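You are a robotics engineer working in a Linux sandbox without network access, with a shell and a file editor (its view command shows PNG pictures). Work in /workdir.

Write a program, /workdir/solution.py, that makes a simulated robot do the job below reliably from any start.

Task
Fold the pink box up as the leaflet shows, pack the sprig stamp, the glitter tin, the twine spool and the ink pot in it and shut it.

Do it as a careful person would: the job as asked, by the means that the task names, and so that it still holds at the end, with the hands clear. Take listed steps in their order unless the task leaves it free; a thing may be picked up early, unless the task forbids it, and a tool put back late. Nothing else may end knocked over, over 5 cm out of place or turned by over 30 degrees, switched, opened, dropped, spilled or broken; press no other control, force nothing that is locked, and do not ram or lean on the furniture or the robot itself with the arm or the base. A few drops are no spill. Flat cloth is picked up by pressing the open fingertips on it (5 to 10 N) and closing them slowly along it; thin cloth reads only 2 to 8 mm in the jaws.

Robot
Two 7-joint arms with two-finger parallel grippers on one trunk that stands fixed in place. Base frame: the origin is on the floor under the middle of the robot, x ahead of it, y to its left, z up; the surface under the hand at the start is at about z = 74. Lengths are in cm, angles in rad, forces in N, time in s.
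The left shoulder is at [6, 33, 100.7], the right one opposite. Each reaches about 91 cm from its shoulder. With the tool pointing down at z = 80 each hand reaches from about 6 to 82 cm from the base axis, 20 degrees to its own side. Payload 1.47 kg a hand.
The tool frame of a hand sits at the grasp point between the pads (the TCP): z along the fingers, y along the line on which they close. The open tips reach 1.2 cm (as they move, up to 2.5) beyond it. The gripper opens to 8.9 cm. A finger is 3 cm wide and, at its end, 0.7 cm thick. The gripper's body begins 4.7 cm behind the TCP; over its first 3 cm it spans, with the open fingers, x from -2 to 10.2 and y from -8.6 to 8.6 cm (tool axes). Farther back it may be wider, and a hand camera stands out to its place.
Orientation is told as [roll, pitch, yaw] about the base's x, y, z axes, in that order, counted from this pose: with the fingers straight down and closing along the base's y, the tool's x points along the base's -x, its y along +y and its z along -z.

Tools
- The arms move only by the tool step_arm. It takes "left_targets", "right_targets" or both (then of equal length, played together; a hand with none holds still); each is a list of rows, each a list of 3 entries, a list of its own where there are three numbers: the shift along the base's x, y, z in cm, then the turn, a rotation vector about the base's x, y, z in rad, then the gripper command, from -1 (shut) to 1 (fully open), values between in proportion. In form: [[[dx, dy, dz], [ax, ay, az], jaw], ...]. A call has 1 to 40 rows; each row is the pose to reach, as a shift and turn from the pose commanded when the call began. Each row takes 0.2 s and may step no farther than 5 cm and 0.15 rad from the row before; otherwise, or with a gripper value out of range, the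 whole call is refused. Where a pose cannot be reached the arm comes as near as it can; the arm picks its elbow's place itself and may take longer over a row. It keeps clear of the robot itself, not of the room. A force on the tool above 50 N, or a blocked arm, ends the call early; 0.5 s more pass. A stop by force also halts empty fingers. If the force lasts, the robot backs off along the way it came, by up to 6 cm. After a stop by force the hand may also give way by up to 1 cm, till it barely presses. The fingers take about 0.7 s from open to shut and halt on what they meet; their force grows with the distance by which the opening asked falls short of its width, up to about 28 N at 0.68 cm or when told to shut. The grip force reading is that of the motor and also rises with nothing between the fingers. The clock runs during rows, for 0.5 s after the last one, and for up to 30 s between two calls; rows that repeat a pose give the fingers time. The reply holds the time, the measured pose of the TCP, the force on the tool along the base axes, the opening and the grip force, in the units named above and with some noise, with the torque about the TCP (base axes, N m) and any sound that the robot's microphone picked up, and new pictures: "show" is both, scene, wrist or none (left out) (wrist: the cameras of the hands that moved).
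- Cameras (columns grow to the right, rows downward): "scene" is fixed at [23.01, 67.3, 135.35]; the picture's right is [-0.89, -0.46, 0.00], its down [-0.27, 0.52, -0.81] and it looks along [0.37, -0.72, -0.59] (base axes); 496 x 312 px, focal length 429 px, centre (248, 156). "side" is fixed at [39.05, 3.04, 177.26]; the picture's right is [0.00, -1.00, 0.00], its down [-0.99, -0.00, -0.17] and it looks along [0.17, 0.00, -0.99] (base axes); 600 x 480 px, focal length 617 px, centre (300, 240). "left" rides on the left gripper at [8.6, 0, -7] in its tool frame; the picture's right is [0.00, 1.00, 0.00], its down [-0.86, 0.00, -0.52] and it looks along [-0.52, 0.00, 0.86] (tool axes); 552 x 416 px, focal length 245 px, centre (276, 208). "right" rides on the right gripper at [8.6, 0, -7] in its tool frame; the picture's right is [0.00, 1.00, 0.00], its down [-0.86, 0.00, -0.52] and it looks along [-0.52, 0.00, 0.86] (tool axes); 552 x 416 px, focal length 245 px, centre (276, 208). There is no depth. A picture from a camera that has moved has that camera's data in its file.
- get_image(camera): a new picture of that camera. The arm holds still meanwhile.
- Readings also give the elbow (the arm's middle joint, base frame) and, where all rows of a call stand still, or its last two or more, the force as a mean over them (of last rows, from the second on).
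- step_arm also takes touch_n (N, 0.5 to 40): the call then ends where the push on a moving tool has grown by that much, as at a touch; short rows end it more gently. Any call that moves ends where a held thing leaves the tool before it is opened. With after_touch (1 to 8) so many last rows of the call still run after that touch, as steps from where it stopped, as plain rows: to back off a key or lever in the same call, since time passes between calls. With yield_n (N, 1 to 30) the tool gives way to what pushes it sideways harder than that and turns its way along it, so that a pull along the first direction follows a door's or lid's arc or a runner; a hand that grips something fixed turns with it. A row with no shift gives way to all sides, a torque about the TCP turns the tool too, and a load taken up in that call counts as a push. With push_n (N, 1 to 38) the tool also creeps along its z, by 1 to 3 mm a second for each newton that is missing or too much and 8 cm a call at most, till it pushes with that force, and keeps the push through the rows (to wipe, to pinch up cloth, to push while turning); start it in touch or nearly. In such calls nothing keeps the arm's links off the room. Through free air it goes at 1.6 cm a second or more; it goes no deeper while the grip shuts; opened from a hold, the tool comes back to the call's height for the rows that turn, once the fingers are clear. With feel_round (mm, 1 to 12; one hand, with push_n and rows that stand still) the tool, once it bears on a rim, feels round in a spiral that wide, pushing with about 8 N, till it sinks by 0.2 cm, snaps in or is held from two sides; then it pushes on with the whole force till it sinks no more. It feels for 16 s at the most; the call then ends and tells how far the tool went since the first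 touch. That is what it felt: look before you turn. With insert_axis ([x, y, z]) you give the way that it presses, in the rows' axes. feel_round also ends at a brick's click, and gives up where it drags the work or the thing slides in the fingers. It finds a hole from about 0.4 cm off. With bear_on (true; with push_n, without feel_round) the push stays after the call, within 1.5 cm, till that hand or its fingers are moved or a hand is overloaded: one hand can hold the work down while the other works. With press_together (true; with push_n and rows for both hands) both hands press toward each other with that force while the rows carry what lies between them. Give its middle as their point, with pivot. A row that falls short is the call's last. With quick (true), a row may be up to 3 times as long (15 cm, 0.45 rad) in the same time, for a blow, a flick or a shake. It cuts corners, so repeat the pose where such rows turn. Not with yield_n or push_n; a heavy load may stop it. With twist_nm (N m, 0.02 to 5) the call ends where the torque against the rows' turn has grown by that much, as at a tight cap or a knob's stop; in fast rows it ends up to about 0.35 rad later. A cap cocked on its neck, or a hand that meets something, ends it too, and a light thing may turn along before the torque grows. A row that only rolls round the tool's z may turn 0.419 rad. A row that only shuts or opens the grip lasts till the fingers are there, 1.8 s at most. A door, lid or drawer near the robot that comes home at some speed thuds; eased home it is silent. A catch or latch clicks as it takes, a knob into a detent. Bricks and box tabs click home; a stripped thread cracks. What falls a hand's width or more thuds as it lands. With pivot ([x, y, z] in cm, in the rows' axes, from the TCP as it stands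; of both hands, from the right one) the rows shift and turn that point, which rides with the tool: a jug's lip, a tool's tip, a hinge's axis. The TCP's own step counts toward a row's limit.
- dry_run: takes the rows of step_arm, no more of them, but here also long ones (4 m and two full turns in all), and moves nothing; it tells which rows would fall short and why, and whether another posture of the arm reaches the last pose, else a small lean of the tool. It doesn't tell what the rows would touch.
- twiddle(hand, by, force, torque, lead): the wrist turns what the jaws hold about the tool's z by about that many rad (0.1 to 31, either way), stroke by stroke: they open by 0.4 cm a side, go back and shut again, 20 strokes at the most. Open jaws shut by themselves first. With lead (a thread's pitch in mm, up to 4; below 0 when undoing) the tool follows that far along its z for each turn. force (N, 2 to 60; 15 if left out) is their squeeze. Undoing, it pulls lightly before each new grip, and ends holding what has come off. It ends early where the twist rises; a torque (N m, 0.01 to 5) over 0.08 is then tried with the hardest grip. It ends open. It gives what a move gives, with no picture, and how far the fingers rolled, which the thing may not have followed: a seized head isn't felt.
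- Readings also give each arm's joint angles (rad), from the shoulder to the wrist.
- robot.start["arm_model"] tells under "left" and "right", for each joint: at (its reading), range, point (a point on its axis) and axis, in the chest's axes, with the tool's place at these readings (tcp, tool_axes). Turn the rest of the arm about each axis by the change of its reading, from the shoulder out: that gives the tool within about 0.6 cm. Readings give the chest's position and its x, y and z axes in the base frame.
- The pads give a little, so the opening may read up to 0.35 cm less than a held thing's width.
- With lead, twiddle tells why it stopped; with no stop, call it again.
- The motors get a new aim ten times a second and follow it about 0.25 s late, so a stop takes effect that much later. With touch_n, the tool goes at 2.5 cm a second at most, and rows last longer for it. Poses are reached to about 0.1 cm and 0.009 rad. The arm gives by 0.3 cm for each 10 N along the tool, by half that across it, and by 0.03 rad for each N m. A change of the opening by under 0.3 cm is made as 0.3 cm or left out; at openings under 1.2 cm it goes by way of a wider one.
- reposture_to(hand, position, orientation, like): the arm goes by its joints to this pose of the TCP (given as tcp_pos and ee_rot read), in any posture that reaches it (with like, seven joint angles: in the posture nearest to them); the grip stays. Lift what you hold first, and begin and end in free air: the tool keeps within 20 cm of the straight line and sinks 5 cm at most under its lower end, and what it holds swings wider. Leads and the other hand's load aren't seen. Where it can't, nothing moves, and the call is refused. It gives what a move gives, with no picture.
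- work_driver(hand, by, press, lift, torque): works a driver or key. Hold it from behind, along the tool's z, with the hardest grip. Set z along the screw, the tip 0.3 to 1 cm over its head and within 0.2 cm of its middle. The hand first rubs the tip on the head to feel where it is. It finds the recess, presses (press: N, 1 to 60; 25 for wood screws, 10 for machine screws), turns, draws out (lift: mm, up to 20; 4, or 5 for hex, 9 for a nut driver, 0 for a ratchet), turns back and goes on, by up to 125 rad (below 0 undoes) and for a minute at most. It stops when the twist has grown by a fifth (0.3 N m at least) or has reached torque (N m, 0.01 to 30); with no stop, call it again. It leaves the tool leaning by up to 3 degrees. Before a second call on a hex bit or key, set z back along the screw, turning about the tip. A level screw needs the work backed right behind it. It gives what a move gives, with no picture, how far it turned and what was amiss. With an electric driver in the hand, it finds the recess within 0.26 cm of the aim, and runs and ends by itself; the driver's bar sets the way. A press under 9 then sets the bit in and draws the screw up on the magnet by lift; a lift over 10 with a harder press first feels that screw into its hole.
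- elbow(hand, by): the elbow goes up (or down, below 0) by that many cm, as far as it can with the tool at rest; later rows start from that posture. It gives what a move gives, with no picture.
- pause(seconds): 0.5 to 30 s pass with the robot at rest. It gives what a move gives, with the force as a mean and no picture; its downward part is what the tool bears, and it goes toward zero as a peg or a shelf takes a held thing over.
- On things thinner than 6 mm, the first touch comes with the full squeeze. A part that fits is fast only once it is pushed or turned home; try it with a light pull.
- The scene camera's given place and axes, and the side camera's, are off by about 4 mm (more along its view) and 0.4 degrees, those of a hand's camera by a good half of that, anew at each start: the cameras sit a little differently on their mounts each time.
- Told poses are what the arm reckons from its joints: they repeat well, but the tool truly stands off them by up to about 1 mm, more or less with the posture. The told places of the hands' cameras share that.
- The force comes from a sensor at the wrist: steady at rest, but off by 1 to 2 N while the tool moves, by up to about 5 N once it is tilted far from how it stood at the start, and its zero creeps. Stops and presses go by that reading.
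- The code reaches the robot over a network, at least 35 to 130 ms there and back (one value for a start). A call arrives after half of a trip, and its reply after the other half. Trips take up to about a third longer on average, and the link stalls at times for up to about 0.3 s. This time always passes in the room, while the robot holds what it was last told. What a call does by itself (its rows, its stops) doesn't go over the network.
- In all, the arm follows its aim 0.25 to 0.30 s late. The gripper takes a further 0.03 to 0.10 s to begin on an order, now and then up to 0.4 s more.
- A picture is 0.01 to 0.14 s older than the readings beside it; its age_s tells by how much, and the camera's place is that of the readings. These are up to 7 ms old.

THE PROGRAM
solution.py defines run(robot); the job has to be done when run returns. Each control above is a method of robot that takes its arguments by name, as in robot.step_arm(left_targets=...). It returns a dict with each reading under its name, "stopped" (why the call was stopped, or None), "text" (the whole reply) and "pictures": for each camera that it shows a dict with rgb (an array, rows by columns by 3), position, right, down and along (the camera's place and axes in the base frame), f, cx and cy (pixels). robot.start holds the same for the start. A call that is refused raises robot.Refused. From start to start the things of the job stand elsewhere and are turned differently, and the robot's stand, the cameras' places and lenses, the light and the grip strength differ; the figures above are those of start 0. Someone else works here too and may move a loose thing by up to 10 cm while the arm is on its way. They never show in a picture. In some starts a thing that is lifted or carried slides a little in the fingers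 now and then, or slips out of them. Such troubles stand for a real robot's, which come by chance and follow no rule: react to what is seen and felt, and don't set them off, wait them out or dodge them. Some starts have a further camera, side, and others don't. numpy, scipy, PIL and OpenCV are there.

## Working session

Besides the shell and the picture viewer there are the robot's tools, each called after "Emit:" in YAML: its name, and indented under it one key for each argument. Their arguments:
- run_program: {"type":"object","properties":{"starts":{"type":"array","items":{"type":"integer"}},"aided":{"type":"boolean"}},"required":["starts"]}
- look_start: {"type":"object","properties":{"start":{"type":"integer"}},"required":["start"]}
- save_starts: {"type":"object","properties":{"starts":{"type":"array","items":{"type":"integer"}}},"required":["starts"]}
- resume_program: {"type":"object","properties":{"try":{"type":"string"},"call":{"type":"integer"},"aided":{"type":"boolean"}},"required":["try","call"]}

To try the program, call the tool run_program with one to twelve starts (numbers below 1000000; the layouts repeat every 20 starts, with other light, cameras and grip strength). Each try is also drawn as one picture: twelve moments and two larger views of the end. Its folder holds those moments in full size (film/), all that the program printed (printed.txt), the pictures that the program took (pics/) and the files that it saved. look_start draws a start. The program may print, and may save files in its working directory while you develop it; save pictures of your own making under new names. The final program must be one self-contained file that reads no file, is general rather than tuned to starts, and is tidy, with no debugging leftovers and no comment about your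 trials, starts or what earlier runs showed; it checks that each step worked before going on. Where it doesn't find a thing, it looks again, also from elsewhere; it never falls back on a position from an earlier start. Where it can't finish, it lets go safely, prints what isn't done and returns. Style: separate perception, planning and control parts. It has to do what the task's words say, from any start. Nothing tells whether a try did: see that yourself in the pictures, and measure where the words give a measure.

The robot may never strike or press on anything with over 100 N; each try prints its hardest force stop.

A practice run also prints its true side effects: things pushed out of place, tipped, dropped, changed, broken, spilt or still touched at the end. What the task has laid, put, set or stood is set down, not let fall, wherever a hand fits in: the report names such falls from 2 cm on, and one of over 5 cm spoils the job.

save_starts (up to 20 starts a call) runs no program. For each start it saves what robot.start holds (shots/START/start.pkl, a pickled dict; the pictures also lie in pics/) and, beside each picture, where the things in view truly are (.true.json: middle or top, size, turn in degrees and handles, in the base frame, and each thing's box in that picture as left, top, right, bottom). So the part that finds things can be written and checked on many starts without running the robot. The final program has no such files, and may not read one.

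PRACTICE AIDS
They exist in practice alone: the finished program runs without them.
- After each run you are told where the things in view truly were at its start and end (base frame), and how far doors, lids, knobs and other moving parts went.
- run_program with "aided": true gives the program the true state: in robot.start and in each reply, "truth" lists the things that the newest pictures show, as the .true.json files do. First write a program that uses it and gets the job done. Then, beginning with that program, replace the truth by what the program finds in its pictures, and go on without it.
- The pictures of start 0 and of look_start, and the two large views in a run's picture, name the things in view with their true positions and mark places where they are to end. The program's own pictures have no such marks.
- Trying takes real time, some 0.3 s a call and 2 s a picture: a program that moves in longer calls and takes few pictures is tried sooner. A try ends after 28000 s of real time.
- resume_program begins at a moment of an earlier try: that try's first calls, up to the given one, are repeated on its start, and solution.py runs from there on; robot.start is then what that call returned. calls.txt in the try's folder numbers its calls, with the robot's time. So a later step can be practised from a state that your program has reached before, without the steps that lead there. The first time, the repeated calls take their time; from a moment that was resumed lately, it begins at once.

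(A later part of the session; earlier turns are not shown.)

```bash
cd /workdir; cat src/e_control.py src/f_bench.py src/g_items.py
```

```text
# ======================================================================================
# Control
# ======================================================================================

class Setback(Exception):
    """A step did not go as planned; it may be tried again."""


class Arms:
    """Moves the hands along paths of absolute poses and keeps the readings."""
    JOINT_STIFFNESS = vec(1250, 1200, 750, 810)
    EASY_POSTURE = [0.2, -0.3, 0.0, 2.0, 0.0, 1.6, -2.8]

    def __init__(self, robot):
        self.robot = robot
        self.model = robot.start['arm_model']
        self.readings = robot.start
        self.sounds = ''
        self.aim = {hand: self.pose(hand) for hand in HANDS}

    def pose(self, hand):
        rotation = Rotation.from_euler('xyz', self.readings[hand + '_ee_rot']).as_matrix() @ TOOL_DOWN
        opening = float(np.clip(self.readings[hand + '_opening'], 0, OPEN))
        return Pose(vec(*self.readings[hand + '_tcp_pos']), rotation, opening)

    def force(self, hand):
        return vec(*self.readings[hand + '_wrist_force'])

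    def shoulder(self, hand):
        return vec(*self.readings['chest position']) + self.model[hand]['point'][0]

    def give(self, hand):
        """How far the tool yields for each newton on it, from the springiness of the first four joints."""
        model, matrix, shift, joints = self.model[hand], np.eye(3), np.zeros(3), []
        for point, axis, zero, angle in zip(model['point'], model['axis'], model['at'],
                                            self.readings[hand + '_joint angles']):
            point, axis = matrix @ point + shift, unit(matrix @ axis)
            joints.append((point, axis))
            turn = spin(axis * (angle - zero))
            matrix, shift = turn @ matrix, turn @ (shift - point) + point
        tcp = matrix @ model['tcp'] + shift
        jacobian = np.array([np.cross(axis, tcp - point) for point, axis in joints[:4]]).T
        return jacobian * (0.01 / self.JOINT_STIFFNESS) @ jacobian.T + 0.025 * np.eye(3)

    def strain(self, hand):
        """The force on the tool as told by how far it stands off its aim; it has no drift."""
        return np.linalg.solve(self.give(hand), self.pose(hand).position - self.aim[hand].position)

    def _note(self, reply):
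        self.readings = reply
        self.sounds += ' '.join(re.findall(r'heard:.*', reply['text']))

    def _rows(self, paths):
        """Paths of equal length in steps that are allowed; an expected load is met by aiming into it."""
        rows, last = {hand: [] for hand in paths}, {hand: self.aim[hand] for hand in paths}
        give = {hand: self.give(hand) for hand in paths}
        for index in range(max(map(len, paths.values()))):
            goals = {hand: path[min(index, len(path) - 1)] for hand, path in paths.items()}
            goals = {hand: goal if goal.load is None else shifted(goal, -give[hand] @ goal.load)
                     for hand, goal in goals.items()}
            turns = {hand: turn_between(last[hand].rotation, goals[hand].rotation) for hand in paths}
            shifts = {hand: goals[hand].position - last[hand].position for hand in paths}
            count = 1 + int(max(max(np.linalg.norm(shifts[hand]) / 4.5, np.linalg.norm(turns[hand]) / 0.145)
                                for hand in paths))
            for hand in paths:
                rows[hand] += [Pose(last[hand].position + shifts[hand] * t, spin(turns[hand] * t) @ last[hand].rotation,
                                    goals[hand].opening) for t in np.arange(1, count + 1) / count]
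            last = goals
        return rows

    def _targets(self, rows):
        return {hand + '_targets': [[(pose.position - self.aim[hand].position).tolist(),
                                     turn_between(self.aim[hand].rotation, pose.rotation).tolist(),
                                     float(np.clip(pose.opening / 4.445 - 1, -1, 1))] for pose in poses]
                for hand, poses in rows.items()}

    def move_both(self, paths, touch=None, holding=False):
        """Plays the paths together. Returns whether they ended at a touch, where one is asked for.

        A row that is out of reach is skipped. So is a stop for a card edge that slides off the fingers.
        """
        rows, hitches = self._rows(paths), 0
        while any(rows.values()):
            part = {hand: poses[:40] for hand, poses in rows.items()}
            self._note(self.robot.step_arm(**self._targets(part), **({'touch_n': touch} if touch else {})))
            reason, before = self.readings['stopped'], dict(self.aim)
            short = dict(re.findall(r'(left|right) hand out of reach.*?row (\d+)', self.readings['text']))
            row = re.search(r'row (\d+)', reason or '')
            done = min(map(int, [*short.values(), *(row.groups() if row else ()), *map(len, part.values())]))
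            self.aim.update({hand: poses[done - 1] for hand, poses in part.items()})
            for hand in HANDS if reason else short:
                self.aim[hand] = self.pose(hand)._replace(opening=self.aim[hand].opening)
            if reason and touch and 'as much as was asked' in reason:
                return True
            hitches += bool(reason or short)
            if hitches > 10 or (reason and (holding or 'left the tool' not in reason)):
                raise Setback(reason or 'a hand does not reach that far')
            if reason:
                rows = {hand: rows[hand][done - 1:] if hand in rows else [before[hand]] for hand in HANDS}
            else:
                rows = {hand: poses[done:] for hand, poses in rows.items()}
            rows = self._rows(rows)
        return False

    def move(self, hand, path, **options):
        return self.move_both({hand: path}, **options)

    def glide(self, paths, holding=False):
        """A move through free air: the hands have to arrive, and their aim is trued to the readings."""
        self.move_both({hand: path + path[-1:] for hand, path in paths.items()}, holding=holding)
        for hand, path in paths.items():
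            pose, goal = self.pose(hand), path[-1]
            off = np.linalg.norm(pose.position - goal.position)
            twisted = np.linalg.norm(turn_between(goal.rotation, pose.rotation))
            if off > 0.15 or twisted > 0.015:
                self.aim[hand] = pose._replace(opening=goal.opening)
            if off > 2.0 or twisted > 0.25:
                raise Setback(f'the {hand} hand fell short by {off:.1f} cm and {twisted:.2f} rad')

    def bear_down(self, hand, force):
        """Adds to a downward push what it lacks of the force."""
        for _ in range(3):
            missing = force - self.force(hand)[2]
            if missing > 3:
                self.move(hand, [self.aim[hand]._replace(load=UP * min(missing, 12))] * 3)

    def reaches(self, hand, path):
        """Whether the arm can follow a path from where it is."""
        coarse = path[:-1][::1 + len(path) // 36] + path[-1:]
        return 'short' not in self.robot.dry_run(**self._targets({hand: coarse}))['text']

    def unwind(self, hand):
        """High over the table: takes a shoulder that has wound itself round back to an easy posture."""
        if np.abs(np.subtract(self.readings[hand + '_joint angles'], self.EASY_POSTURE)[:3]).max() > 0.5:
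            self._note(self.robot.elbow(hand=hand, by=10))
            with suppress(self.robot.Refused):
                self._note(self.robot.reposture_to(hand=hand, position=self.readings[hand + '_tcp_pos'],
                                                   orientation=self.readings[hand + '_ee_rot'], like=self.EASY_POSTURE))
            self.aim[hand] = self.pose(hand)

    def wait(self, seconds):
        self._note(self.robot.pause(seconds=seconds))


class Eyes:
    """Takes pictures and turns them into views."""

    def __init__(self, robot, arms):
        self.robot, self.arms = robot, arms
        self.cameras = {name: Camera() for name in robot.start['pictures']}

    def view(self, name):
        picture = self.robot.get_image(camera=name)['pictures'][name]
        return View(picture, self.cameras[name], self.arms.pose(name) if name in HANDS else None,
                    [self.arms.pose(hand) for hand in HANDS if hand != name])


class Bench:
    """What is known about the table, and the moves and looks that all steps share."""
    SEARCH_POSES = [(52, 36, 34, 15, 0), (44, 16, 34, 0, -8), (56, 22, 30, 35, -10)]

    def __init__(self, robot):
        self.arms = Arms(robot)
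        self.eyes = Eyes(robot, self.arms)
        self.room = None
        self.box = Box({'x': 0.0, 'y': 0.0, 'yaw': 90.0})
        self.items = []
        self.packed = False

    @property
    def front_hand(self):
        return 'right' if sin(self.box['yaw']) > 0 else 'left'

    @property
    def lid_hand(self):
        return 'left' if sin(self.box['yaw']) > 0 else 'right'

    def obstacles(self, without=None):
        return Obstacles(self.room, self.box, [item for item in self.items if item is not without])

    def travel(self, hand, goal):
        self.arms.glide({hand: travel_path(hand, self.arms.aim[hand], goal, self.obstacles())})

    def rest(self, *hands):
        paths = {}
        for hand in hands:
            start, goal = self.arms.aim[hand], rest_pose(hand)
            if np.linalg.norm(start.position - goal.position) > 1:
                paths[hand] = (travel_path(hand, start, goal, self.obstacles()) if self.room
                               else through(hand, [start, at_height(start, 32), goal]))
        if paths:
            self.arms.glide(paths)
        for hand in paths:
            self.arms.unwind(hand)

    def overviews(self):
        """Yields a growing list of views: from the resting hands, then from elsewhere."""
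        self.rest(*HANDS)
        views = [self.eyes.view(hand) for hand in HANDS]
        yield views
        for x, y, height, yaw, pitch in self.SEARCH_POSES:
            for hand, s in HANDS.items():
                goal = Pose(vec(x, s * y, TABLE_Z + height), orientation(s * yaw, pitch), OPEN)
                self.arms.glide({hand: between(hand, self.arms.aim[hand], goal)})
                views = views + [self.eyes.view(hand)]
                self.rest(hand)
            yield views
        yield views + [self.eyes.view(name) for name in self.eyes.cameras if name not in HANDS]

    def survey(self, *choices):
        """Finds the table, the box and the items afresh. Each list of choices names creases to measure."""
        spreads = {'x': 2.0, 'y': 2.0, 'yaw': 6.0, **{name: 12.0 for options in choices for name in options[0]}}
        missing = 'the table or the leaflet'
        for views in self.overviews():
            self.room = self.room or find_room(views)
            if not self.room:
                continue
            finder, missing = BoxFinder(views, self.room), 'the box'
            box = finder.by_area(self.box, spreads, choices)
            if finder.agreement(box) < 0.85:
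                box = max(box, finder.by_area(finder.anywhere(self.box), spreads, choices), key=finder.agreement)
            fit = finder.by_edges(box, box, spreads)
            if fit.agreement < 0.75:
                continue
            self.box, missing = Box(fit.box.values), 'an item'
            if self.packed:
                return
            self.items = find_items(views, self.room)
            if len(self.items) == len(ITEMS):
                return
        raise Setback(missing + ' is not to be seen')

    def look(self, hand, *choices, drift=0.5):
        """Trues the box's place by a hand's camera, and measures the creases that the choices name."""
        creases = [name for options in choices for name in options[0]]
        spreads = {'x': drift, 'y': drift, 'yaw': 3 * drift, **dict.fromkeys(creases, 10.0)}
        finder = BoxFinder([self.eyes.view(hand)], self.room)
        rough = finder.by_area(self.box, spreads, choices)
        fit = finder.by_edges(rough, self.box.having({name: rough[name] for name in creases}), spreads)
        if fit.agreement < 0.75 or np.linalg.norm(fit.box.origin - self.box.origin) > 2.5:
            raise Setback('the box is not where it was')
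        self.box = fit.box
        return fit

    def expect(self, creases):
        self.box = self.box.having(creases)

    def let_up(self, hand, height=6.0):
        self.arms.move(hand, easing_off(self.arms.pose(hand)._replace(opening=self.arms.aim[hand].opening), height))

    def calibrate(self):
        """Finds how the hand cameras sit on their mounts, from views of the flat blank from several sides."""
        views = []
        for hand, s in HANDS.items():
            for x, y, height, yaw, pitch in ((-6, 10, 20, 0, 15), (-2, 2, 16, 90, 20), (-8, 8, 14, 170, 12)):
                goal = Pose(vec(self.box['x'] + x, s * y, TABLE_Z + height), orientation(s * yaw, pitch), OPEN)
                self.travel(hand, goal)
                views.append(self.eyes.view(hand))
            self.rest(hand)
        finder, cameras = BoxFinder(views, self.room), [self.eyes.cameras[hand] for hand in HANDS]
        fit = finder.by_edges(self.box, self.box, {'x': 1.0, 'y': 1.0, 'yaw': 3.0}, cameras)
        if min(BoxFinder([view], self.room).agreement(fit.box) for view in views) < 0.85:
            for camera in cameras:
                camera.mount = np.zeros(6)
            raise Setback('the views of the blank disagree')
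        self.box = fit.box


class Carrier:
    """Picks the items up and sets them down."""
    CARRY_HEIGHT, OVER_WALL = 2.9, 5.6

    def __init__(self, bench):
        self.bench, self.arms = bench, bench.arms
        self.held = None
        self.way_back = []

    def hand_for(self, item):
        return 'left' if item.position[1] > 0 else 'right'

    def choose_grasp(self, hand, item):
        bench = self.bench
        obstacles = bench.obstacles(without=item)
        for grasp in grasp_choices(hand, item, self.arms.shoulder(hand), obstacles)[:40]:
            way = travel_path(hand, self.arms.aim[hand], grasp_pose(grasp, item.position, 2.4, 6), obstacles)
            if self.arms.reaches(hand, way + [grasp_pose(grasp, item.position + vec(1, 0, 0), 2.4)]):
                return grasp
        raise Setback(f'no grasp reaches the {item.name}')

    def pick(self, hand, item):
        """Takes an item after a last look from above it. Returns it as then seen, and the grasp."""
        bench, arms = self.bench, self.arms
        grasp = self.choose_grasp(hand, item)
        bench.travel(hand, grasp_pose(grasp, item.position, OPEN, 6))
        seen = [other for other in find_items([bench.eyes.view(hand)], bench.room)
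                if np.linalg.norm(other.position - item.position) < 2.5]
        if not seen:
            raise Setback(f'the {item.name} is not where it was')
        bench.items = [other for other in bench.items if other is not item]
        if not ITEMS[item.name].round:
            grasp = grasp._replace(yaw=grasp.yaw + wrap(seen[0].yaw - item.yaw, 90))
        item = item._replace(position=seen[0].position, yaw=seen[0].yaw)
        arms.glide({hand: [grasp_pose(grasp, item.position, 2.4, height) for height in (6, 6, 4, 2.8)]})
        if arms.move(hand, [grasp_pose(grasp, item.position, 2.4)], touch=8):
            raise Setback(f'the fingers met something at the {item.name}')
        arms.move(hand, [grasp_pose(grasp, item.position, slack) for slack in (1.2, 0.4, -1.2, -1.2, -1.2)])
        if abs(arms.pose(hand).opening - grasp.width + 0.15) > 0.7:
            arms.move(hand, [grasp_pose(grasp, item.position, 2.4)] * 3)
            raise Setback(f'the fingers did not close on the {item.name}')
        self.held, self.way_back = hand, []
        self.carry(hand, [grasp_pose(grasp, item.position, -1.2, height) for height in (0.8, self.CARRY_HEIGHT)])
        return item, grasp

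    def carry(self, hand, path):
        width = self.arms.pose(hand).opening
        self.arms.glide({hand: path}, holding=True)
        if self.arms.pose(hand).opening < width - 0.8:
            raise Setback('the item has slipped out')

    def set_down(self, hand, grasp, place, slack):
        """Lowers the held item until it bears on what is under it, and lets go."""
        arms = self.arms
        arms.move(hand, [grasp_pose(grasp, place, -1.2, -0.3)], touch=3, holding=True)
        height = arms.pose(hand).position[2] - grasp_pose(grasp, place).position[2]
        if height > 1.5:
            self.carry(hand, [grasp_pose(grasp, place, -1.2, height + 1)])
            raise Setback('the item met something on its way down')
        height = max(height, 0.0)
        arms.move(hand, [grasp_pose(grasp, place, slack, height)] * 3)
        self.held = None
        arms.glide({hand: [grasp_pose(grasp, place, slack, height + up) for up in (1.5, 4, 7)]})

    def park(self, hand, item, grasp, goal):
        """Sets the held item down at a free place that is out of the work's way."""
        bench = self.bench
        for place in parking_places(hand, item, bench.items, bench.room, bench.box, goal)[:60:4]:
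            for turn in (0, 30, 60, -30):
                turned = grasp._replace(yaw=grasp.yaw + turn * HANDS[hand])
                down = grasp_pose(turned, place, 2.0)
                way = carry_path(hand, self.arms.aim[hand], grasp_pose(turned, place, -1.2, self.CARRY_HEIGHT),
                                 bench.obstacles())
                if bench.obstacles().clearance([down]) > 1 and self.arms.reaches(hand, way + [down]):
                    self.carry(hand, way)
                    self.set_down(hand, turned, place, 2.0)
                    bench.items.append(item._replace(position=place, yaw=item.yaw + turn * HANDS[hand]))
                    return
        raise Setback(f'there is no free place for the {item.name}')

    def clear_for(self, goal):
        """Parks the items that lie where the box is to go or the hands have to work."""
        bench = self.bench
        for item in sorted(bench.items, key=lambda each: -abs(each.position[1])):
            if room_to_spare(item.position, bench.box, goal) < ITEMS[item.name].length / 2 + 0.5:
                hand = self.hand_for(item)
                bench.rest(*(other for other in HANDS if other != hand))
                self.park(hand, *self.pick(hand, item), goal)

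    def stow(self, hand, item, grasp):
        """Takes the held item low to the tray's side, then over the wall to its slot."""
        bench = self.bench
        front = hand == bench.front_hand
        bench.look(bench.lid_hand if front else bench.front_hand, sweep('back wall', 88, 24), drift=1.0)
        box = bench.box
        u, v = free_slot(box, item, bench.items)
        grasp = grasp._replace(yaw=box['yaw'] + 180 * front)
        gate = box.to_world((u, -14, 0) if front else (-16, min(v, 0), 0))
        self.carry(hand, carry_path(hand, self.arms.aim[hand], grasp_pose(grasp, gate, -1.2, self.CARRY_HEIGHT),
                                    bench.obstacles()))
        bench.look(bench.lid_hand if front else bench.front_hand, drift=0.3)
        slot = bench.box.to_world((u, v, CARD))
        corners = [self.arms.aim[hand], grasp_pose(grasp, gate, -1.2, self.OVER_WALL),
                   grasp_pose(grasp, slot, -1.2, self.OVER_WALL - CARD)]
        if not self.arms.reaches(hand, through(hand, corners) + [grasp_pose(grasp, slot)]):
            raise Setback(f'the {hand} hand does not reach into the tray')
        self.way_back = corners[::-1]
        self.carry(hand, through(hand, corners))
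        self.set_down(hand, grasp, slot, 0.9)

    def pack(self):
        """Packs items until all four are seen in the tray. One that needs a tilted hand is fetched first."""
        bench = self.bench
        for _ in range(3 * len(ITEMS)):
            bench.survey(sweep('back wall', 88, 24))
            loose = [item for item in bench.items if not in_tray(bench.box, item)]
            if not loose:
                bench.packed = True
                return
            item = min(loose, key=lambda each: np.linalg.norm(each.position - bench.box.origin))
            hand = self.hand_for(item)
            item, grasp = self.pick(hand, item)
            if grasp.tilt:
                self.park(hand, item, grasp, bench.box)
            else:
                self.stow(hand, item, grasp)
        raise Setback('the items do not stay in the tray')

    def let_go(self):
        """Takes a held item back out of the tray, and sets it down on the table under it."""
        hand, self.held = self.held, None
        if hand and self.arms.pose(hand).opening > 2.9:
            if self.way_back:
                self.arms.move(hand, self.way_back)
            pose = self.arms.aim[hand]
            self.arms.move(hand, [shifted(pose, UP * (TABLE_Z + 2.2 - pose.position[2]))], touch=3)
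            self.arms.move(hand, [self.arms.aim[hand]._replace(opening=self.arms.pose(hand).opening + 1)] * 3)
```

```bash
cd /workdir; cat src/d_folding.py
```

```text
# ======================================================================================
# Planning: the folds
# ======================================================================================

TO_LID, TO_FRONT, TO_ROBOT, AWAY = (0, 1), (0, -1), (-1, 0), (1, 0)
INWARD = {'near': AWAY, 'far': TO_ROBOT}
FRONT_CHAIN = ('front wall', 'wall top', 'inner wall')
WALL_V, WALL_TOP = -7.82, 4.85


def tool(box, tip, lean=0.0, toward=TO_LID, camera=AWAY, opening=0.0, pad=None, load=None):
    """A hand pose told in the box frame.

    The tool points down and leans `toward` a direction. `tip` is the middle between the finger tips
    or, with `pad`, the pad's edge on the finger whose pad faces that way. `load` is the force that
    the work is expected to put on the tool. The wrist has the most play with the camera turned away
    from the robot.
    """
    z = box.axes @ vec(toward[0] * sin(lean), toward[1] * sin(lean), -cos(lean))
    y = unit(np.cross(z, box.axes @ vec(*camera, 0)))
    position = box.to_world(tip) - z * tip_reach(opening)
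    if pad is not None:
        position = position + y * np.sign(y @ box.axes @ vec(*pad, 0)) * opening / 2
    return Pose(position, np.stack([np.cross(y, z), y, z], 1), opening,
                None if load is None else box.axes @ vec(*load))


def dwell(path, rows=2):
    return path + path[-1:] * rows


def pressing(box, spot, level, force, gaps=(3.0, 1.5, 0.7, 0.3, 0.1), **how):
    """Shut fingers land slowly on a spot at a level, and end in a push with the force."""
    level += 0.3 * sin(how.get('lean', 0))
    return ([tool(box, (*spot, level + gap), **how) for gap in gaps]
            + dwell([tool(box, (*spot, level), load=(0, 0, force * share), **how) for share in (0.1, 0.3, 0.6, 1)]))


def easing_off(pose, height):
    """From where a pressing hand truly is: unload first, so that nothing is dragged, then rise."""
    return [pose, pose, shifted(pose, 0.5 * UP), shifted(pose, height * UP)]


def dragging(box, goal, v, toward):
    """One of the two hands that press on the blank and slide it: a finger grips better than the table."""
    landings = [pressing(stage, (0, v), CARD, 8, gaps=(9.0, 3.0, 1.5, 0.7, 0.3, 0.1), lean=12, toward=toward)
                for stage in [box] + slide_stages(box, goal)]
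    return landings[0] + dwell([landing[-1] for landing in landings[1:]])


class Leaf:
    """Paths for the pad of one open finger against the free edge of a panel whose crease is on the table."""
    STAND_OFF = 0.6

    def __init__(self, box, hinge, outward, length, camera=AWAY, opening=OPEN, seen_from=-3.5):
        self.box, self.hinge, self.outward = box, vec(*hinge), vec(*outward)
        self.length, self.camera, self.opening, self.seen_from = length, camera, opening, seen_from

    def pad(self, out, z, lean=2.5, press=0.0):
        return tool(self.box, (*(self.hinge + self.outward * out), z), lean, -self.outward, self.camera,
                    self.opening, -self.outward, (0, 0, press))

    def viewpoint(self):
        return self.pad(self.opening / 2 + self.seen_from, 9.0)

    def beside(self, *heights):
        return [self.pad(self.length + self.STAND_OFF, z) for z in heights]

    def landing(self):
        return self.beside(2.0, 1.0, 0.5, 0.2) + [self.pad(self.length + self.STAND_OFF, 0.03, press=4)] * 3

    def lifting(self, floor, top, squeeze, curl):
        """The tip slides along the table into the card's edge; the pad's friction then takes it up.

        `curl` is how much the card's chord shortens on the way.
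        """
        radius = self.length - squeeze
        path = dwell([self.pad(out, floor, press=2.5)
                      for out in (self.length + 0.3, self.length + 0.05, self.length - squeeze / 2, radius)], 4)
        for angle in (1, 3, 8, 14, 20, 27, (27 + top) / 2, top):
            r = radius - curl * (angle / top) ** 2
            path.append(self.pad(r * cos(angle) + 0.1 * sin(angle), floor + r * sin(angle)))
        return dwell(path)

    def against(self, angle, lean=None):
        lean = np.interp(angle, (90, 140), (2.5, 19.5)) if lean is None else lean
        if angle <= 90:
            return self.pad(self.length * cos(angle) + HALF * sin(angle), max(0.3, self.length * sin(angle) - 0.9), lean)
        r = self.length - 1.0
        return self.pad(r * cos(angle) + HALF * sin(angle), HALF + r * sin(angle) - HALF * cos(angle), lean)

    def folding(self, end):
        return dwell(self.beside(3.0, 1.0, 0.4) + [self.against(angle) for angle in [*range(10, int(end), 10), end]])

    def leaving(self, end):
        if end < 110:
            return [self.against(angle) for angle in (80, 65, 50)] + self.beside(3.0, 8.0)
        return ([self.against(angle, 20) for angle in (140, 125, 110, 95)]
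                + [self.pad(1.5, self.length + 0.3, 15), self.pad(1.5, 9.0, 10)])


def ear_leaf(box, side, end):
    u, sign, length = (10.9, -1, 5.68) if end == 'front' else (11.95, 1, 5.18)
    return Leaf(box, (SIDES[side] * u, sign * 7.82), (0, sign), length, INWARD[side])


def lid_leaf(box, name):
    if name == 'flap':
        return Leaf(box, (0, 27.97), TO_LID, 3.7, AWAY, 4.0, seen_from=7.5)
    s = SIDES[name.split()[0]]
    return Leaf(box, (s * 8.2, 23.8), (s, 0), 3.7, TO_LID, 5.0)


class Side:
    """A side is raised by pushing on the outer edge of its upright front ear."""

    def __init__(self, box, name):
        self.box, self.s = box, SIDES[name]
        self.start = box[name + ' side'] if box[name + ' side'] > 30 else 0.0
        self.along = 4.7 if self.start and name == 'far' else 3.2

    def at(self, angle, out=4.35, along=None, push=0.0):
        radial, normal = vec(self.s * cos(angle), 0, sin(angle)), vec(-self.s * sin(angle), 0, cos(angle))
        tip = vec(self.s * 8.65, WALL_V, HALF) + radial * out + normal * (along or self.along)
        return tool(self.box, tip, 12, TO_LID, TO_LID, OPEN, (-self.s, 0), radial * push)

    def viewpoint(self):
        return shifted(self.at(self.start, 5.1 + self.start / 40), 4.5 * UP)

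    def raising(self):
        start, force = self.start, 3.0 if self.start else 5.0
        approach = [self.at(start, 6.0), self.at(start, 5.0)] if start else [self.at(0, 5.1), self.at(0, 4.6)]
        return dwell([self.viewpoint()] + approach + [
            self.at(angle, 4.25, push=force * min(1, 0.2 + (angle - start) / 40))
            for angle in [start, start + 4, *np.arange(start + 10, 88, 10), 90, 91]])

    def leaving(self):
        return [self.at(angle) for angle in (85, 75, 65, 55, 48)] + [self.at(48, 5.5), self.at(60, 8.0)]


def on_back_ears(box, roll, z, force=0.0):
    """Open fingers over the two back ears: the near one is on its ear, the far one is rolled up."""
    return tool(box, (-5.15 + 0.7 * cos(roll), 7.82, z + 0.7 * sin(roll)), roll, (1, 0), TO_LID, OPEN, (1, 0),
                (0, 0, force))


def taking_near_side(box):
    stages = [(6, 0), (5, 0), (4.4, 0), (4.0, 0), (3.8, 0), (3.6, 3), (3.6, 6), (3.6, 6), (3.4, 10), (3.3, 10)]
    return dwell([on_back_ears(box, 12, z, force) for z, force in stages])


def taking_both_sides(box):
    stages = [(8, 10), (5, 10), (3, 10), (2, 12), (1, 15), (0, 20)]
    return dwell([on_back_ears(box, roll, 3.2, force) for roll, force in stages])


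def finger_depth(lean, facing, corners):
    """How far the finger's (sideways, upward) corners stand out from its tip against a face's normal."""
    sideways, upward = vec(cos(lean), sin(lean)), vec(-sin(lean), cos(lean))
    return max(-(a * sideways + b * upward) @ facing for a, b in corners)


ONE_FINGER = ((0, 0), (0.7, 0), (1.37, 0.85))
SHUT_FINGERS = ONE_FINGER + tuple((-a, b) for a, b in ONE_FINGER)


def chain(*angles):
    return dict(zip(FRONT_CHAIN, map(float, angles)))


class FrontWall:
    """Paths in the (v, z) plane that roll the front wall, the wall top and the inner wall in."""

    def __init__(self, box):
        self.box = box
        self.leaf = Leaf(box, (0, -8.15), TO_FRONT, 9.5)
        self.angles = [max(0.0, box[name]) for name in FRONT_CHAIN]
        self.edge_height = self.on_inner_wall(self.angles, 4.3)[1]
        self.curl = self.angles[1] + self.angles[2]

    @staticmethod
    def on_inner_wall(angles, along, lean=0.0, corners=None):
        """A point of the inner wall or, with a finger's corners, the tip that touches its outer face there."""
        turned = np.cumsum(angles)
        point = vec(-8.15, HALF) + vec(4.5, 0.68, along) @ np.stack([-cos(turned), sin(turned)], 1)
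        facing = vec(-sin(turned[2]), -cos(turned[2]))
        return point + facing * (HALF + finger_depth(lean, facing, corners)) if corners else point

    def viewpoint(self):
        return tool(self.box, (0, -14.0, 12.0), 16, opening=OPEN)

    def coaxing(self, angles):
        """The pad, just under the free edge, bends the three creases until the front wall keeps a slope."""
        path = []
        for angle in angles:
            turned = 2.4 * angle
            v, z = self.on_inner_wall((angle, 0.8 * angle, 0.6 * angle), 4.3 if turned <= 90 else 3.3)
            out = -8.15 - v + HALF * sin(turned) - 0.3 * max(0, 1 - turned / 90)
            path.append(self.leaf.pad(out, max(0.3, z - (turned <= 90))))
        return path

    def coaxing_up(self):
        return dwell([self.leaf.pad(10.3, z) for z in (5.0, 1.0, 0.4)]
                     + self.coaxing((0, 3, 6, 10, 14, 18, 22, 26, 30, 35, 40)))

    def coaxing_off(self):
        return self.coaxing((30, 22)) + [self.leaf.pad(10.3, 4.5), self.leaf.pad(11.5, 9.0)]

    def shut_on(self, angles):
        turned = sum(angles)
        lean = np.interp(turned, (150, 200, 240), (15, 12, 0))
        if turned < 70:
            v, z = self.on_inner_wall(angles, 4.3) + (-0.85 - HALF * sin(turned), -2.0)
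        else:
            v, z = self.on_inner_wall(angles, np.interp(turned, (90, 180, 270), (2.7, 3.1, 3.9)), lean, SHUT_FINGERS)
        return tool(self.box, (0, v, max(z, 0.25)), lean)

    def rolling(self):
        """Shut fingers push the chain over and down into the tray, which sets its three creases."""
        wall, top, inner = self.angles
        strained = vec(min(1.5 * top + 12, 91), min(1.3 * inner + 9, 60))
        stages = [(angle, *(vec(top, inner) + (strained - (top, inner)) * np.clip((angle - wall) / 25, 0, 1)))
                  for angle in np.arange(wall - 7, 91, 7)]
        stages += [(91, angle, strained[1]) for angle in np.arange(strained[0], 91, 12)]
        stages += [(91, 91, angle) for angle in (*np.arange(strained[1], 70, 11), 74, 78, 82)]
        path = [self.shut_on(stage) for stage in stages]
        outside = shifted(path[0], self.box.axes @ (0, -3, 0))
        return dwell([at_height(outside, 12)] * 4 + [outside] + path)

    def rolling_off(self):
        return [self.shut_on((91, 91, 78)), tool(self.box, (0, -4, 2)), tool(self.box, (0, -4, 8), 10),
                tool(self.box, (0, -10, 11), 10)]

    def _inner_pad(self, point, lean, opening):
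        return tool(self.box, (4.5, *point), lean, TO_LID, AWAY, opening, TO_FRONT)

    def pinching(self):
        """The outer finger stands the front wall up; the inner one then draws the inner wall down to it."""
        def pushing(angle, opening=6.2):
            point = vec(-8.15, HALF) + 3.3 * vec(-cos(angle), sin(angle)) - HALF * vec(sin(angle), cos(angle))
            return self._inner_pad(point + opening * vec(cos(25), sin(25)), 25, opening)

        angles = np.linspace(np.clip(self.angles[0] - 10, 15, 75), 90, 7)
        path = [pushing(angle, opening) for angle, opening in zip(angles, np.linspace(8.4, 6.2, 7))]
        outside = shifted(path[0], self.box.axes @ (0, -1.8, 0))
        path = [shifted(outside, 8 * UP)] * 3 + [outside] + dwell(path)
        path += [pushing(90, opening) for opening in (5.6, 5.0, 4.4, 4.4)]
        for angle in (50, 56, 62, 62, 68, 74, 79, 79, 79):
            lean = min(25, 0.33 * (166 - 2 * angle))
            point = self.on_inner_wall((90, angle, angle), np.interp(angle, (50, 80), (3.1, 3.2)), lean, ONE_FINGER)
            path.append(self._inner_pad(point, lean, (point[0] + 8.3) / cos(lean)))
        for opening in (2.0, 1.6, 1.25, 0.6):
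            path += [self._inner_pad((max(opening, 1) - 8.3, 1.6), 0, max(opening, 1))._replace(opening=opening)] * 4
        return path

    def astride(self, opening, z=1.6):
        return tool(self.box, (4.5, WALL_V, z), opening=max(opening, 1))._replace(opening=opening)

    def locking(self):
        """The other hand leans in beside the pinch and presses on the wall top."""
        return pressing(self.box, (-6.0, -7.55), WALL_TOP + 0.1, 30, gaps=(5.0, 2.0, 0.9, 0.5, 0.2), lean=35,
                        toward=(sin(40), -cos(40)), camera=TO_FRONT)

    def helping_to_lock(self):
        return [self.astride(0, 8)] * 5 + pressing(self.box, (4.5, WALL_V), WALL_TOP + 0.1, 25)


def on_front_wall(box, opening, z=1.8, rock=0.0):
    """Fingers astride the finished front wall, with the tray rocked about its back crease."""
    dv, dz = WALL_V - 8.17, z - HALF
    tip = (0, 8.17 + dv * cos(rock) + dz * sin(rock), HALF - dv * sin(rock) + dz * cos(rock))
    return tool(box, tip, rock, TO_FRONT, opening=1.0)._replace(opening=opening)


def wedge(box, tip, lean=45.0, load=None, camera=AWAY):
    """The open hand leans in from beyond the lid; the tip is that of its lower finger."""
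    return tool(box, tip, lean, TO_FRONT, camera, OPEN, TO_FRONT, load)


def prying(box, name):
    """For a wing or the flap: the way under it while the lid floats, the way up and the way out."""
    if name == 'flap':
        def at(out, z, lean=45):
            return wedge(box, (0, 27.97 + out, z), lean)

        return ([at(6, 8), at(6, 2), at(6, 0.8), at(2.3, 0.8)],
                [at(2.6 * cos(a) + HALF, 2.6 * sin(a), lean) for a, lean in ((35, 45), (45, 42), (55, 38), (65, 35))],
                [at(2.6, 1.2, 35), at(4.5, 1.2, 35), at(4.5, 6, 35)])

    def at(out, z, v=24.3):
        side = name.split()[0]
        return wedge(box, (SIDES[side] * (9.75 + out), v, z), camera=INWARD[side])

    return ([at(2.5, 8, 29), at(2.5, 2, 29), at(2.5, 0.8, 29), at(2.5, 0.8)],
            [at(3.1 * cos(a) + HALF, 3.1 * sin(a) - 1.4) for a in (50, 58, 66)],
            [at(2.8, 0.9), at(4.3, 1.2), at(4.3, 6, 28)])


def on_lid(back, lid, along, off=HALF):
    """The (v, z) of a point that lies off the lid's outer face, for angles of the back wall and the lid."""
    turned = back + lid
    return (vec(8.17, HALF) + 4.5 * vec(cos(back), sin(back)) + along * vec(cos(turned), sin(turned))
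            + off * vec(sin(turned), -cos(turned)))


def under_lid(box, back, along=13.6):
    return wedge(box, (0, *on_lid(back, 0, along)))


class Closing:
    """Poses that shut the box. `slope` is the lid's angle above the level, once the back wall stands."""

    def __init__(self, box):
        self.box = box

    def guard(self, v, z, force=0.0):
        """The front hand on or before the front wall, leaning clear of the lid."""
        return tool(self.box, (0, v, z), 42, load=(0, 0, force))

    def behind_lid(self, back, lid, along=13.5, lean=55):
        """The upper finger's outer face on the lid."""
        facing = vec(-sin(back + lid), -cos(back + lid))
        point = on_lid(back, lid, along, HALF + finger_depth(lean, facing, ONE_FINGER))
        return wedge(self.box, (0, *(point + OPEN * vec(cos(lean), -sin(lean)))), lean)

    def cap(self, slope, gap=0.0, force=0.0):
        """The lower finger behind the back wall, the upper one on the lid."""
        corner = on_lid(90, 0, 0, 0)
        tip = vec(corner[0] + HALF + gap, 3.3)
        rise = (corner - tip) @ vec(sin(slope), cos(slope)) - 0.1
        return wedge(self.box, (0, *tip), slope + np.degrees(np.arcsin(rise / OPEN)), (0, force, 0))

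    def on_flap(self, slope, flap, along=None, lean=25, force=0.0):
        """Shut fingers on the flap's outer face, and always above the front wall."""
        crease, turned = on_lid(88, 92 - slope, 15.3, 0), 180 - slope + flap
        direction = vec(cos(turned), sin(turned))
        along = min(along or np.interp(flap, (45, 99), (3.5, 2.8)), (5.75 - crease[1]) / min(direction[1], -0.01))
        tip = crease + along * direction + HALF * vec(sin(turned), -cos(turned)) - 0.7 * vec(cos(lean), sin(lean))
        return tool(self.box, (0, *tip), lean, load=(0, -force, 0))


SLOTS = {'sprig stamp': (3.5, 2.9), 'glitter tin': (-3.7, 2.9), 'ink pot': (3.6, -2.8), 'twine spool': (-3.6, -2.8)}


def in_tray(box, item):
    u, v, _ = box.to_box(item.position)
    return abs(u) < 8.5 and abs(v) < 8.0


def free_slot(box, item, others):
    """The item's own slot or, where another item lies there, the roomiest one."""
    def room(slot):
        return min([np.linalg.norm(box.to_box(other.position)[:2] - slot) for other in others] + [5.0])

    return max([SLOTS[item.name], *SLOTS.values()], key=room)


def packing_place(box, room):
    """Far enough from the table's edge that items can be carried round the lid over the table."""
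    square = work_place(box, room)
    return square.having({'x': max(square['x'], min(room.edge + 20, room.leaflet.origin[0] - 13))})
```

```bash
cd /workdir; cat src/b_perception.py
```

```text
# ======================================================================================
# Perception
# ======================================================================================

Item = namedtuple('Item', 'name position yaw score')
Fit = namedtuple('Fit', 'box agreement spread')


class Camera:
    """What has been learnt about one camera: its error on the mount and the table's colour in it."""
    MOUNT_SPREAD = (0.25, 0.25, 0.3, 0.25, 0.25, 0.25)

    def __init__(self):
        self.mount = np.zeros(6)
        self.white = None


class View:
    """One picture with its geometry, its colour maps and a mask of what the hands hide."""

    def __init__(self, picture, camera, own=None, others=()):
        self.camera = camera
        self.told_eye = np.array(picture['position'], float)
        self.told_axes = np.array([picture['right'], picture['down'], picture['along']], float).T
        self.focal = float(picture['f'])
        self.centre = vec(picture['cx'], picture['cy']) - 0.5
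        rgb = cv2.GaussianBlur(np.asarray(picture['rgb'], np.float32), (0, 0), 0.7)
        self.size = rgb.shape[:2]
        self._mask_hands(rgb, own, others)
        if camera.white is None:
            camera.white = self._table_colour(rgb)
        self._map_colours(rgb)

    def placement(self, mount=None):
        mount = self.camera.mount if mount is None else mount
        return self.told_eye + self.told_axes @ mount[:3], self.told_axes @ spin(np.radians(mount[3:]))

    def pixels(self, points, mount=None):
        eye, axes = self.placement(mount)
        return self._flatten((points - eye) @ axes)

    def _flatten(self, local):
        return local[..., :2] / np.maximum(local[..., 2:], 1e-3) * self.focal + self.centre

    def ground(self, pixel, height):
        """The point at a height above the table that is seen at a pixel."""
        eye, axes = self.placement()
        ray = axes @ np.append((pixel - self.centre) / self.focal, 1)
        return eye + ray * (TABLE_Z + height - eye[2]) / min(ray[2], -1e-3)

    def sample(self, image, pixels):
        flat = np.clip(pixels, -9, 9999).reshape(-1, 2).astype(np.float32)
        grid = np.resize(flat, (-(-len(flat) // 1000) * 1000, 2)).reshape(-1, 1000, 2)
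        values = cv2.remap(np.asarray(image, np.float32), grid, None, cv2.INTER_LINEAR)
        return values.ravel()[:len(flat)].reshape(pixels.shape[:-1])

    def paint(self, polygons, shrink=1):
        """A mask of flat polygons, cut off where they pass behind the camera."""
        eye, axes = self.placement()
        mask = np.zeros((self.size[0] // shrink, self.size[1] // shrink), np.uint8)
        for polygon in polygons:
            local = (polygon - eye) @ axes
            if local[:, 2].min() < 1:
                kept = []
                for a, b in zip(local, np.roll(local, -1, 0)):
                    if a[2] >= 1:
                        kept.append(a)
                    if (a[2] >= 1) != (b[2] >= 1):
                        kept.append(a + (b - a) * (1 - a[2]) / (b[2] - a[2]))
                local = np.array(kept)
            if len(local) > 2:
                corners = (self._flatten(local) + 0.5) / shrink - 0.5
                cv2.fillPoly(mask, [np.round(corners * 8).astype(np.int32)], 1, shift=3)
        return mask

    def paint_hulls(self, clouds):
        eye, axes = self.placement()
        mask = np.zeros(self.size, np.uint8)
        for cloud in clouds:
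            local = (cloud - eye) @ axes
            local = local[local[:, 2] > 1]
            if len(local) > 2:
                hull = cv2.convexHull(np.round(self._flatten(local) * 8).astype(np.int32))
                cv2.fillConvexPoly(mask, hull, 1, shift=3)
        return mask

    def _mask_hands(self, rgb, own, others):
        clouds = [part for pose in others for part in hand_parts(pose)]
        hidden = self.paint_hulls(clouds + (hand_parts(own)[:4] if own else []))
        if own:
            hidden[int(0.88 * self.size[0]):] = 1
        self.clear = cv2.dilate(hidden, np.ones((11, 11), np.uint8)) == 0
        self.clear[[0, -1], :] = self.clear[:, [0, -1]] = False

    def _table_colour(self, rgb):
        """The least red part of the surface before the robot is the bare table."""
        pixels = self.pixels(block((44, 62), (-45, 45), (TABLE_Z, TABLE_Z), 1.0))
        pixels = pixels[self.sample(self.clear, pixels) > 0.99]
        smooth = cv2.GaussianBlur(rgb, (0, 0), 2.0)
        colours = np.stack([self.sample(smooth[..., k], pixels) for k in range(3)], 1)
        order = np.argsort(colours[:, 0] / (colours[:, 1] + 1))
        return np.median(colours[order[len(order) // 20:len(order) // 3]], 0)

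    def _map_colours(self, rgb):
        """The card is the table's grey with a third more red, as far as the picture has room for it."""
        white = self.camera.white
        red, green, blue = (rgb * (white[1] / white) + 4).transpose(2, 0, 1).astype(np.float32)
        self.redder, self.bluer = np.log(red / green), np.log(blue / green)
        self.light = green / np.float32(white[1])
        self.clipped = rgb[..., 0] > 250
        headroom = np.log((255 * white[1] / white[0] + 4) / green).astype(np.float32)
        hue_fits = np.clip((self.bluer + 0.17) / 0.1, 0, 1) * np.clip((0.33 - self.bluer) / 0.1, 0, 1)
        self.chroma = (red - green) * hue_fits
        self.pink = np.clip(self.redder / np.clip(headroom, 0.03, 0.24), 0, 1) * hue_fits
        self.warm = self.bluer < -0.12
        self.purple = (self.bluer > 0.28) & (self.redder > 0.03)
        self.grey = (np.abs(self.redder) < 0.07) & (np.abs(self.bluer) < 0.09) & (self.light > 0.5)
        self.trust = self.clear * np.clip(headroom / 0.05, 0, 1) * (self.light > 0.25)

    def evidence(self, room):
        """At half size: +1 where the card is seen, -1 where it is seen not to be, else 0."""
        trust = self.trust * ~(self.warm | self.purple) * (1 - self.paint(room.backdrop()))
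        votes = (np.clip(self.pink * 3 - 1.4, -1, 1) * trust).astype(np.float32)
        return cv2.resize(votes, (self.size[1] // 2, self.size[0] // 2), interpolation=cv2.INTER_AREA)


def climb(score, start, steps, rounds=4):
    """Pattern search over the named values; the steps halve with each round."""
    best, top = dict(start), score(start)
    for shrink in 2.0 ** np.arange(rounds):
        for _ in range(25):
            before = top
            for name, step in steps.items():
                for change in (step / shrink, -step / shrink):
                    trial = {**best, name: best[name] + change}
                    value = score(trial)
                    if value > top:
                        best, top = trial, value
                        break
            if top == before:
                break
    return best, top


def sweep(name, high=112, low=0):
    """The angles at which a crease is looked for."""
    return [{name: float(angle)} for angle in range(low, high + 1, 8)]


class BoxFinder:
    """Fits the jointed model of the box to views: first by area, then by the edges of its silhouette."""

    def __init__(self, views, room):
        self.views = views
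        self.votes = [view.evidence(room) for view in views]
        self.eyes = [view.placement()[0] for view in views]
        self.card_seen = sum(float(np.maximum(votes, 0).sum()) for votes in self.votes) + 1

    def agreement(self, box):
        """1 when the model covers all the pink and nothing else."""
        return sum(float(votes[view.paint(box.outlines(eye).values(), 2) > 0].sum())
                   for view, votes, eye in zip(self.views, self.votes, self.eyes)) / self.card_seen

    def anywhere(self, model):
        """Searches the whole table for a box with the model's creases."""
        spots = [view.ground(np.median(np.argwhere(votes > 0.5), 0)[::-1] * 2, CARD)
                 for view, votes in zip(self.views, self.votes) if (votes > 0.5).sum() > 100]
        if not spots:
            return model
        middle = np.mean(spots, 0)
        offset = model.to_box(np.vstack(list(model.outlines().values())))[:, 1].mean()
        results = [climb(lambda values: self.agreement(model.having(values)),
                         {'x': middle[0] - offset * cos(yaw), 'y': middle[1] - offset * sin(yaw), 'yaw': yaw},
                         {'x': 4.0, 'y': 4.0, 'yaw': 12.0}) for yaw in range(15, 360, 30)]
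        return Box({**model.values, **max(results, key=lambda result: result[1])[0]})

    def by_area(self, box, spreads, choices):
        """Takes the best of each list of choices for the creases, then adjusts all that has a spread."""
        def score(values):
            strain = sum(min(((values[name] - box[name]) / spread) ** 2, 9) for name, spread in spreads.items())
            return self.agreement(box.having(values)) - 2e-4 * strain

        best = {name: box[name] for name in spreads}
        for _ in range(2 if choices else 1):
            for options in choices:
                best = max([best] + [{**best, **option} for option in options], key=score)
            best = climb(score, best, {name: min(spread, 8.0) for name, spread in spreads.items()}, 3)[0]
        return box.having(best)

    def by_edges(self, box, expected, spreads, cameras=()):
        """Gauss-Newton fit of the named values, and of the mounts of the cameras that are given."""
        names = list(spreads)
        prior = np.concatenate([[expected[name] for name in names], np.zeros(6 * len(cameras))])
        sigma = np.concatenate([list(spreads.values()), Camera.MOUNT_SPREAD * len(cameras)])
        state = np.concatenate([[box[name] for name in names]] + [camera.mount for camera in cameras])

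        def unpack(values):
            return box.having(dict(zip(names, values))), dict(zip(cameras, values[len(names):].reshape(-1, 6)))

        for window in (9, 6, 4, 3, 3):
            marks = [self._edge_marks(view, unpack(state)[0], window) for view in self.views]

            def misses(values):
                trial, mounts = unpack(values)
                placed, parts = trial.placements(), [np.zeros(0)]
                for view, view_marks in zip(self.views, marks):
                    for name, flat, normal, seen in view_marks:
                        pixels = view.pixels(flat @ placed[name][0].T + placed[name][1], mounts.get(view.camera))
                        parts.append((pixels - seen) @ normal)
                return np.concatenate(parts)

            miss = misses(state)
            slopes = np.stack([(misses(state + 0.02 * e) - miss) / 0.02 for e in np.eye(len(state))], 1)
            weight = 0.25 / (1 + (miss / (window / 4)) ** 2)
            pull = 1 / (sigma ** 2 + ((state - prior) / 2) ** 2)
            stiffness = slopes.T @ (slopes * weight[:, None]) + np.diag(pull)
            state = state - np.linalg.solve(stiffness, slopes.T @ (weight * miss) + pull * (state - prior))
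            for camera, mount in unpack(state)[1].items():
                camera.mount = mount
        fitted = unpack(state)[0]
        return Fit(fitted, self.agreement(fitted), dict(zip(names, np.sqrt(np.diag(np.linalg.inv(stiffness))))))

    @staticmethod
    def _edge_marks(view, box, window):
        """For each panel edge on the silhouette: points along it, its normal and where the pink ends."""
        eye, axes = view.placement()
        faces, placed = box.outlines(eye), box.placements()
        covered = view.paint(faces.values())
        offsets = np.arange(-window - 3, window + 3.01, 0.5)
        kernel = np.concatenate([np.arange(1, 6), np.arange(5, 0, -1) * -1]) / 15
        marks = []
        for name, face in faces.items():
            matrix, shift = placed[name]
            for a, b in zip(face, np.roll(face, -1, 0)):
                count = int(np.linalg.norm(b - a) / 0.6)
                points = a + (b - a) * ((np.arange(count) + 0.5) / max(count, 1))[:, None]
                points = points[(points - eye) @ axes[:, 2] > 3]
                if len(points) < 2:
                    continue
                pixels = view.pixels(points)
                along = pixels[-1] - pixels[0]
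                normal = vec(along[1], -along[0]) / (np.linalg.norm(along) + 1e-9)
                inward = np.cross(matrix[:, 2], b - a)
                inward = inward * np.sign(inward @ (face.mean(0) - a))
                if (view.pixels(points[0] + 0.1 * unit(inward)) - pixels[0]) @ normal > 0:
                    normal = -normal
                probes = pixels[:, None] + offsets[:, None] * normal
                inside = view.sample(covered, probes)
                usable = ((view.sample(view.clear, probes).min(1) > 0.5)
                          & (inside[:, (offsets > 2) & (offsets < 6)].max(1) < 0.5)
                          & (inside[:, (offsets < -1) & (offsets > -4)].min(1) > 0.5))
                if not usable.any():
                    continue
                chroma, pink = view.sample(view.chroma, probes[usable]), view.sample(view.pink, probes[usable])
                drop = np.lib.stride_tricks.sliding_window_view(chroma, len(kernel), 1) @ kernel
                rows, peak = np.arange(len(drop)), np.clip(drop.argmax(1), 1, drop.shape[1] - 2)
                left, top, right = (drop[rows, peak + k] for k in (-1, 0, 1))
                found = ((top > 3) & (top >= left) & (top >= right)
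                         & (pink[rows, peak] > 0.55) & (pink[rows, peak + len(kernel) - 1] < 0.45))
                where = offsets[peak] + 2.25 + 0.25 * (right - left) / (2 * top - left - right + 1e-6)
                if found.any():
                    marks.append((name, (points[usable][found] - shift) @ matrix, normal,
                                  (pixels[usable] + where[:, None] * normal)[found]))
        return marks


def find_room(views):
    """Finds the table's edges in a plan of 1 cm cells, and then the leaflet. None if either is not seen."""
    xs, ys = np.arange(14.0, 80.0), np.arange(-60.0, 61.0)
    cells = np.stack(np.meshgrid(xs, ys, [TABLE_Z], indexing='ij'), -1)[:, :, 0]
    seen = surface = 0
    for view in views:
        pixels = view.pixels(cells)
        clear = view.sample(view.clear, pixels) > 0.99
        seen = seen + clear
        surface = surface + clear * view.sample(view.grey | (view.pink > 0.6), pixels)
    middle = np.abs(ys) < 40
    share = (surface[:, middle].sum(1) + 0.1) / (seen[:, middle].sum(1) + 1)
    rise = [share[k:k + 4].mean() - share[k - 4:k].mean() for k in range(4, 40)]
    if max(rise) < 0.4:
        return None
    k = 4 + int(np.argmax(rise))
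    edge = xs[k] + 1.5 - np.clip(share[k - 2:k + 2] / share[k + 2], 0, 1).sum()
    across = ys[middle | (surface[k + 2:k + 22].sum(0) > 0.5 * seen[k + 2:k + 22].sum(0))]
    leaflet = find_leaflet(views, edge)
    return leaflet and Room(edge, across[0], across[-1], leaflet)


LEAFLET_PRINT = [[(15.7, 5.3), (11.4, 8.6), (4.7, 6.2), (4.9, 4.1), (9.5, 1.2), (15.7, 3.8)],
                 [(-6.8, 1.1), (-6.8, 7.9), (-13.3, 7.9), (-13.3, 1.1)],
                 [(-11.5, 13.7), (-15.2, 16.2), (-19.0, 13.7), (-15.2, 11.2)]]


def find_leaflet(views, edge):
    """Finds the leaflet by its largest pink drawings, each of which has white paper round it."""
    inner, outer = [], []
    for drawing in map(np.array, LEAFLET_PRINT):
        middle = drawing.mean(0)
        rim = np.vstack([drawing + (np.roll(drawing, -1, 0) - drawing) * t for t in (0, 0.33, 0.67)]) - middle
        grown = rim / np.linalg.norm(rim, axis=1, keepdims=True)
        inner += [middle + rim - grown * gap for gap in (0.6, 1.6)]
        outer += [middle + rim + grown * gap for gap in (0.6, 1.0)]
    spots = np.vstack(inner + outer)
    signs = np.repeat([1.0, -1.0], len(spots) // 2) / len(spots)
    votes = [((2 * view.pink - 1) * view.trust).astype(np.float32) for view in views]

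    def scores(places):
        points = np.array([Leaflet(**place).on_board(spots) for place in places])
        return sum(view.sample(image, view.pixels(points)) for view, image in zip(views, votes)) @ signs

    places = [{'x': edge + depth, 'y': y, 'yaw': yaw} for depth in np.arange(24.0, 50.0, 1.5)
              for y in np.arange(-18.0, 18.1, 1.5) for yaw in (-8.0, 0.0, 8.0)]
    results = [climb(lambda place: scores([place])[0], places[k], {'x': 1.0, 'y': 1.0, 'yaw': 4.0}, 3)
               for k in np.argsort(-scores(places))[:5]]
    place, score = max(results, key=lambda result: result[1])
    return Leaflet(**place) if score > 0.3 else None


class ItemFinder:
    """Finds the items by their colour and tells them apart by hue and silhouette."""
    HUES = {'sprig stamp': (0.15, 0.6), 'glitter tin': (-0.2, 0.4), 'twine spool': (0.5, 2.0)}
    COLOURED = {'sprig stamp': (1.0, 0.0), 'glitter tin': (0.92, 1.0), 'twine spool': (1.0, 0.0),
                'ink pot': (1.0, 0.45)}

    def __init__(self, view, room):
        self.view, self.room = view, room
        self.allowed = view.clear & (view.paint([room.leaflet.board(0.3)]) == 0)

    def find(self):
        view, items = self.view, []
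        for colour, names in ((view.purple, ['ink pot']), (view.warm, list(self.HUES))):
            mask = cv2.morphologyEx((colour & self.allowed).astype(np.uint8), cv2.MORPH_OPEN, np.ones((2, 2)))
            mask = cv2.morphologyEx(mask, cv2.MORPH_CLOSE, np.ones((5, 5)))
            _, labels, stats, _ = cv2.connectedComponentsWithStats(mask)
            for label in np.flatnonzero(stats[1:, cv2.CC_STAT_AREA] > 30) + 1:
                items.append(self._identify((labels == label) & colour, names))
        return [item for item in items if item and item.score > 0.45]

    def _identify(self, blob, names):
        view = self.view
        hull = cv2.convexHull(np.argwhere(blob)[:, ::-1].astype(np.float32))
        eye, axes = view.placement()
        spot = view.ground(np.argwhere(blob).mean(0)[::-1], 1.2)
        area = cv2.contourArea(hull) * ((spot - eye) @ axes[:, 2] / view.focal) ** 2
        if not (3 < area < 90 and self.room.on_table(spot, 0.5)):
            return None
        filled = cv2.fillConvexPoly(np.zeros(view.size, np.uint8), hull.astype(np.int32), 1)
        rim = cv2.dilate(filled, np.ones((9, 9))) > cv2.dilate(filled, np.ones((5, 5)))
        if (view.warm & self.allowed)[rim].mean() > 0.4:
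            return None
        unclipped = blob & ~view.clipped
        sample = unclipped if unclipped.sum() > 0.15 * blob.sum() else blob
        hue = np.median(view.redder[sample]) / np.median(-view.bluer[sample])
        item = max((self._match(name, hull, spot, hue) for name in names), key=lambda match: match.score)
        return item._replace(score=item.score * self.allowed[rim].mean())

    def _match(self, name, hull, spot, hue):
        shape, (share, bottom) = ITEMS[name], self.COLOURED[name]
        levels = [UP * shape.height * bottom, UP * shape.height]
        area = cv2.contourArea(hull)

        def overlap(place):
            ring = share * footprint(shape, place['yaw']) + vec(place['x'], place['y'], TABLE_Z)
            model = cv2.convexHull(self.view.pixels(np.vstack([ring + z for z in levels])).astype(np.float32))
            common = cv2.intersectConvexConvex(hull, model)[0]
            return common / (area + cv2.contourArea(model) - common)

        steps = {'x': 0.6, 'y': 0.6, **({} if shape.round else {'yaw': 10.0})}
        starts = [{'x': spot[0], 'y': spot[1], 'yaw': yaw} for yaw in range(0, 1 if shape.round else 180, 15)]
        place, score = climb(overlap, max(starts, key=overlap), steps)
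        low, high = self.HUES.get(name, (hue, hue))
        score -= min(0.3, 2 * max(low - hue, hue - high, 0))
        return Item(name, vec(place['x'], place['y'], TABLE_Z), place['yaw'], score)


def find_items(views, room):
    """The best sighting at each place, of four items at the most."""
    items = []
    for item in sorted((item for view in views for item in ItemFinder(view, room).find()), key=lambda i: -i.score):
        if all(np.linalg.norm(item.position - other.position) > 3.2 for other in items):
            items.append(item)
    return items[:len(ITEMS)]
```

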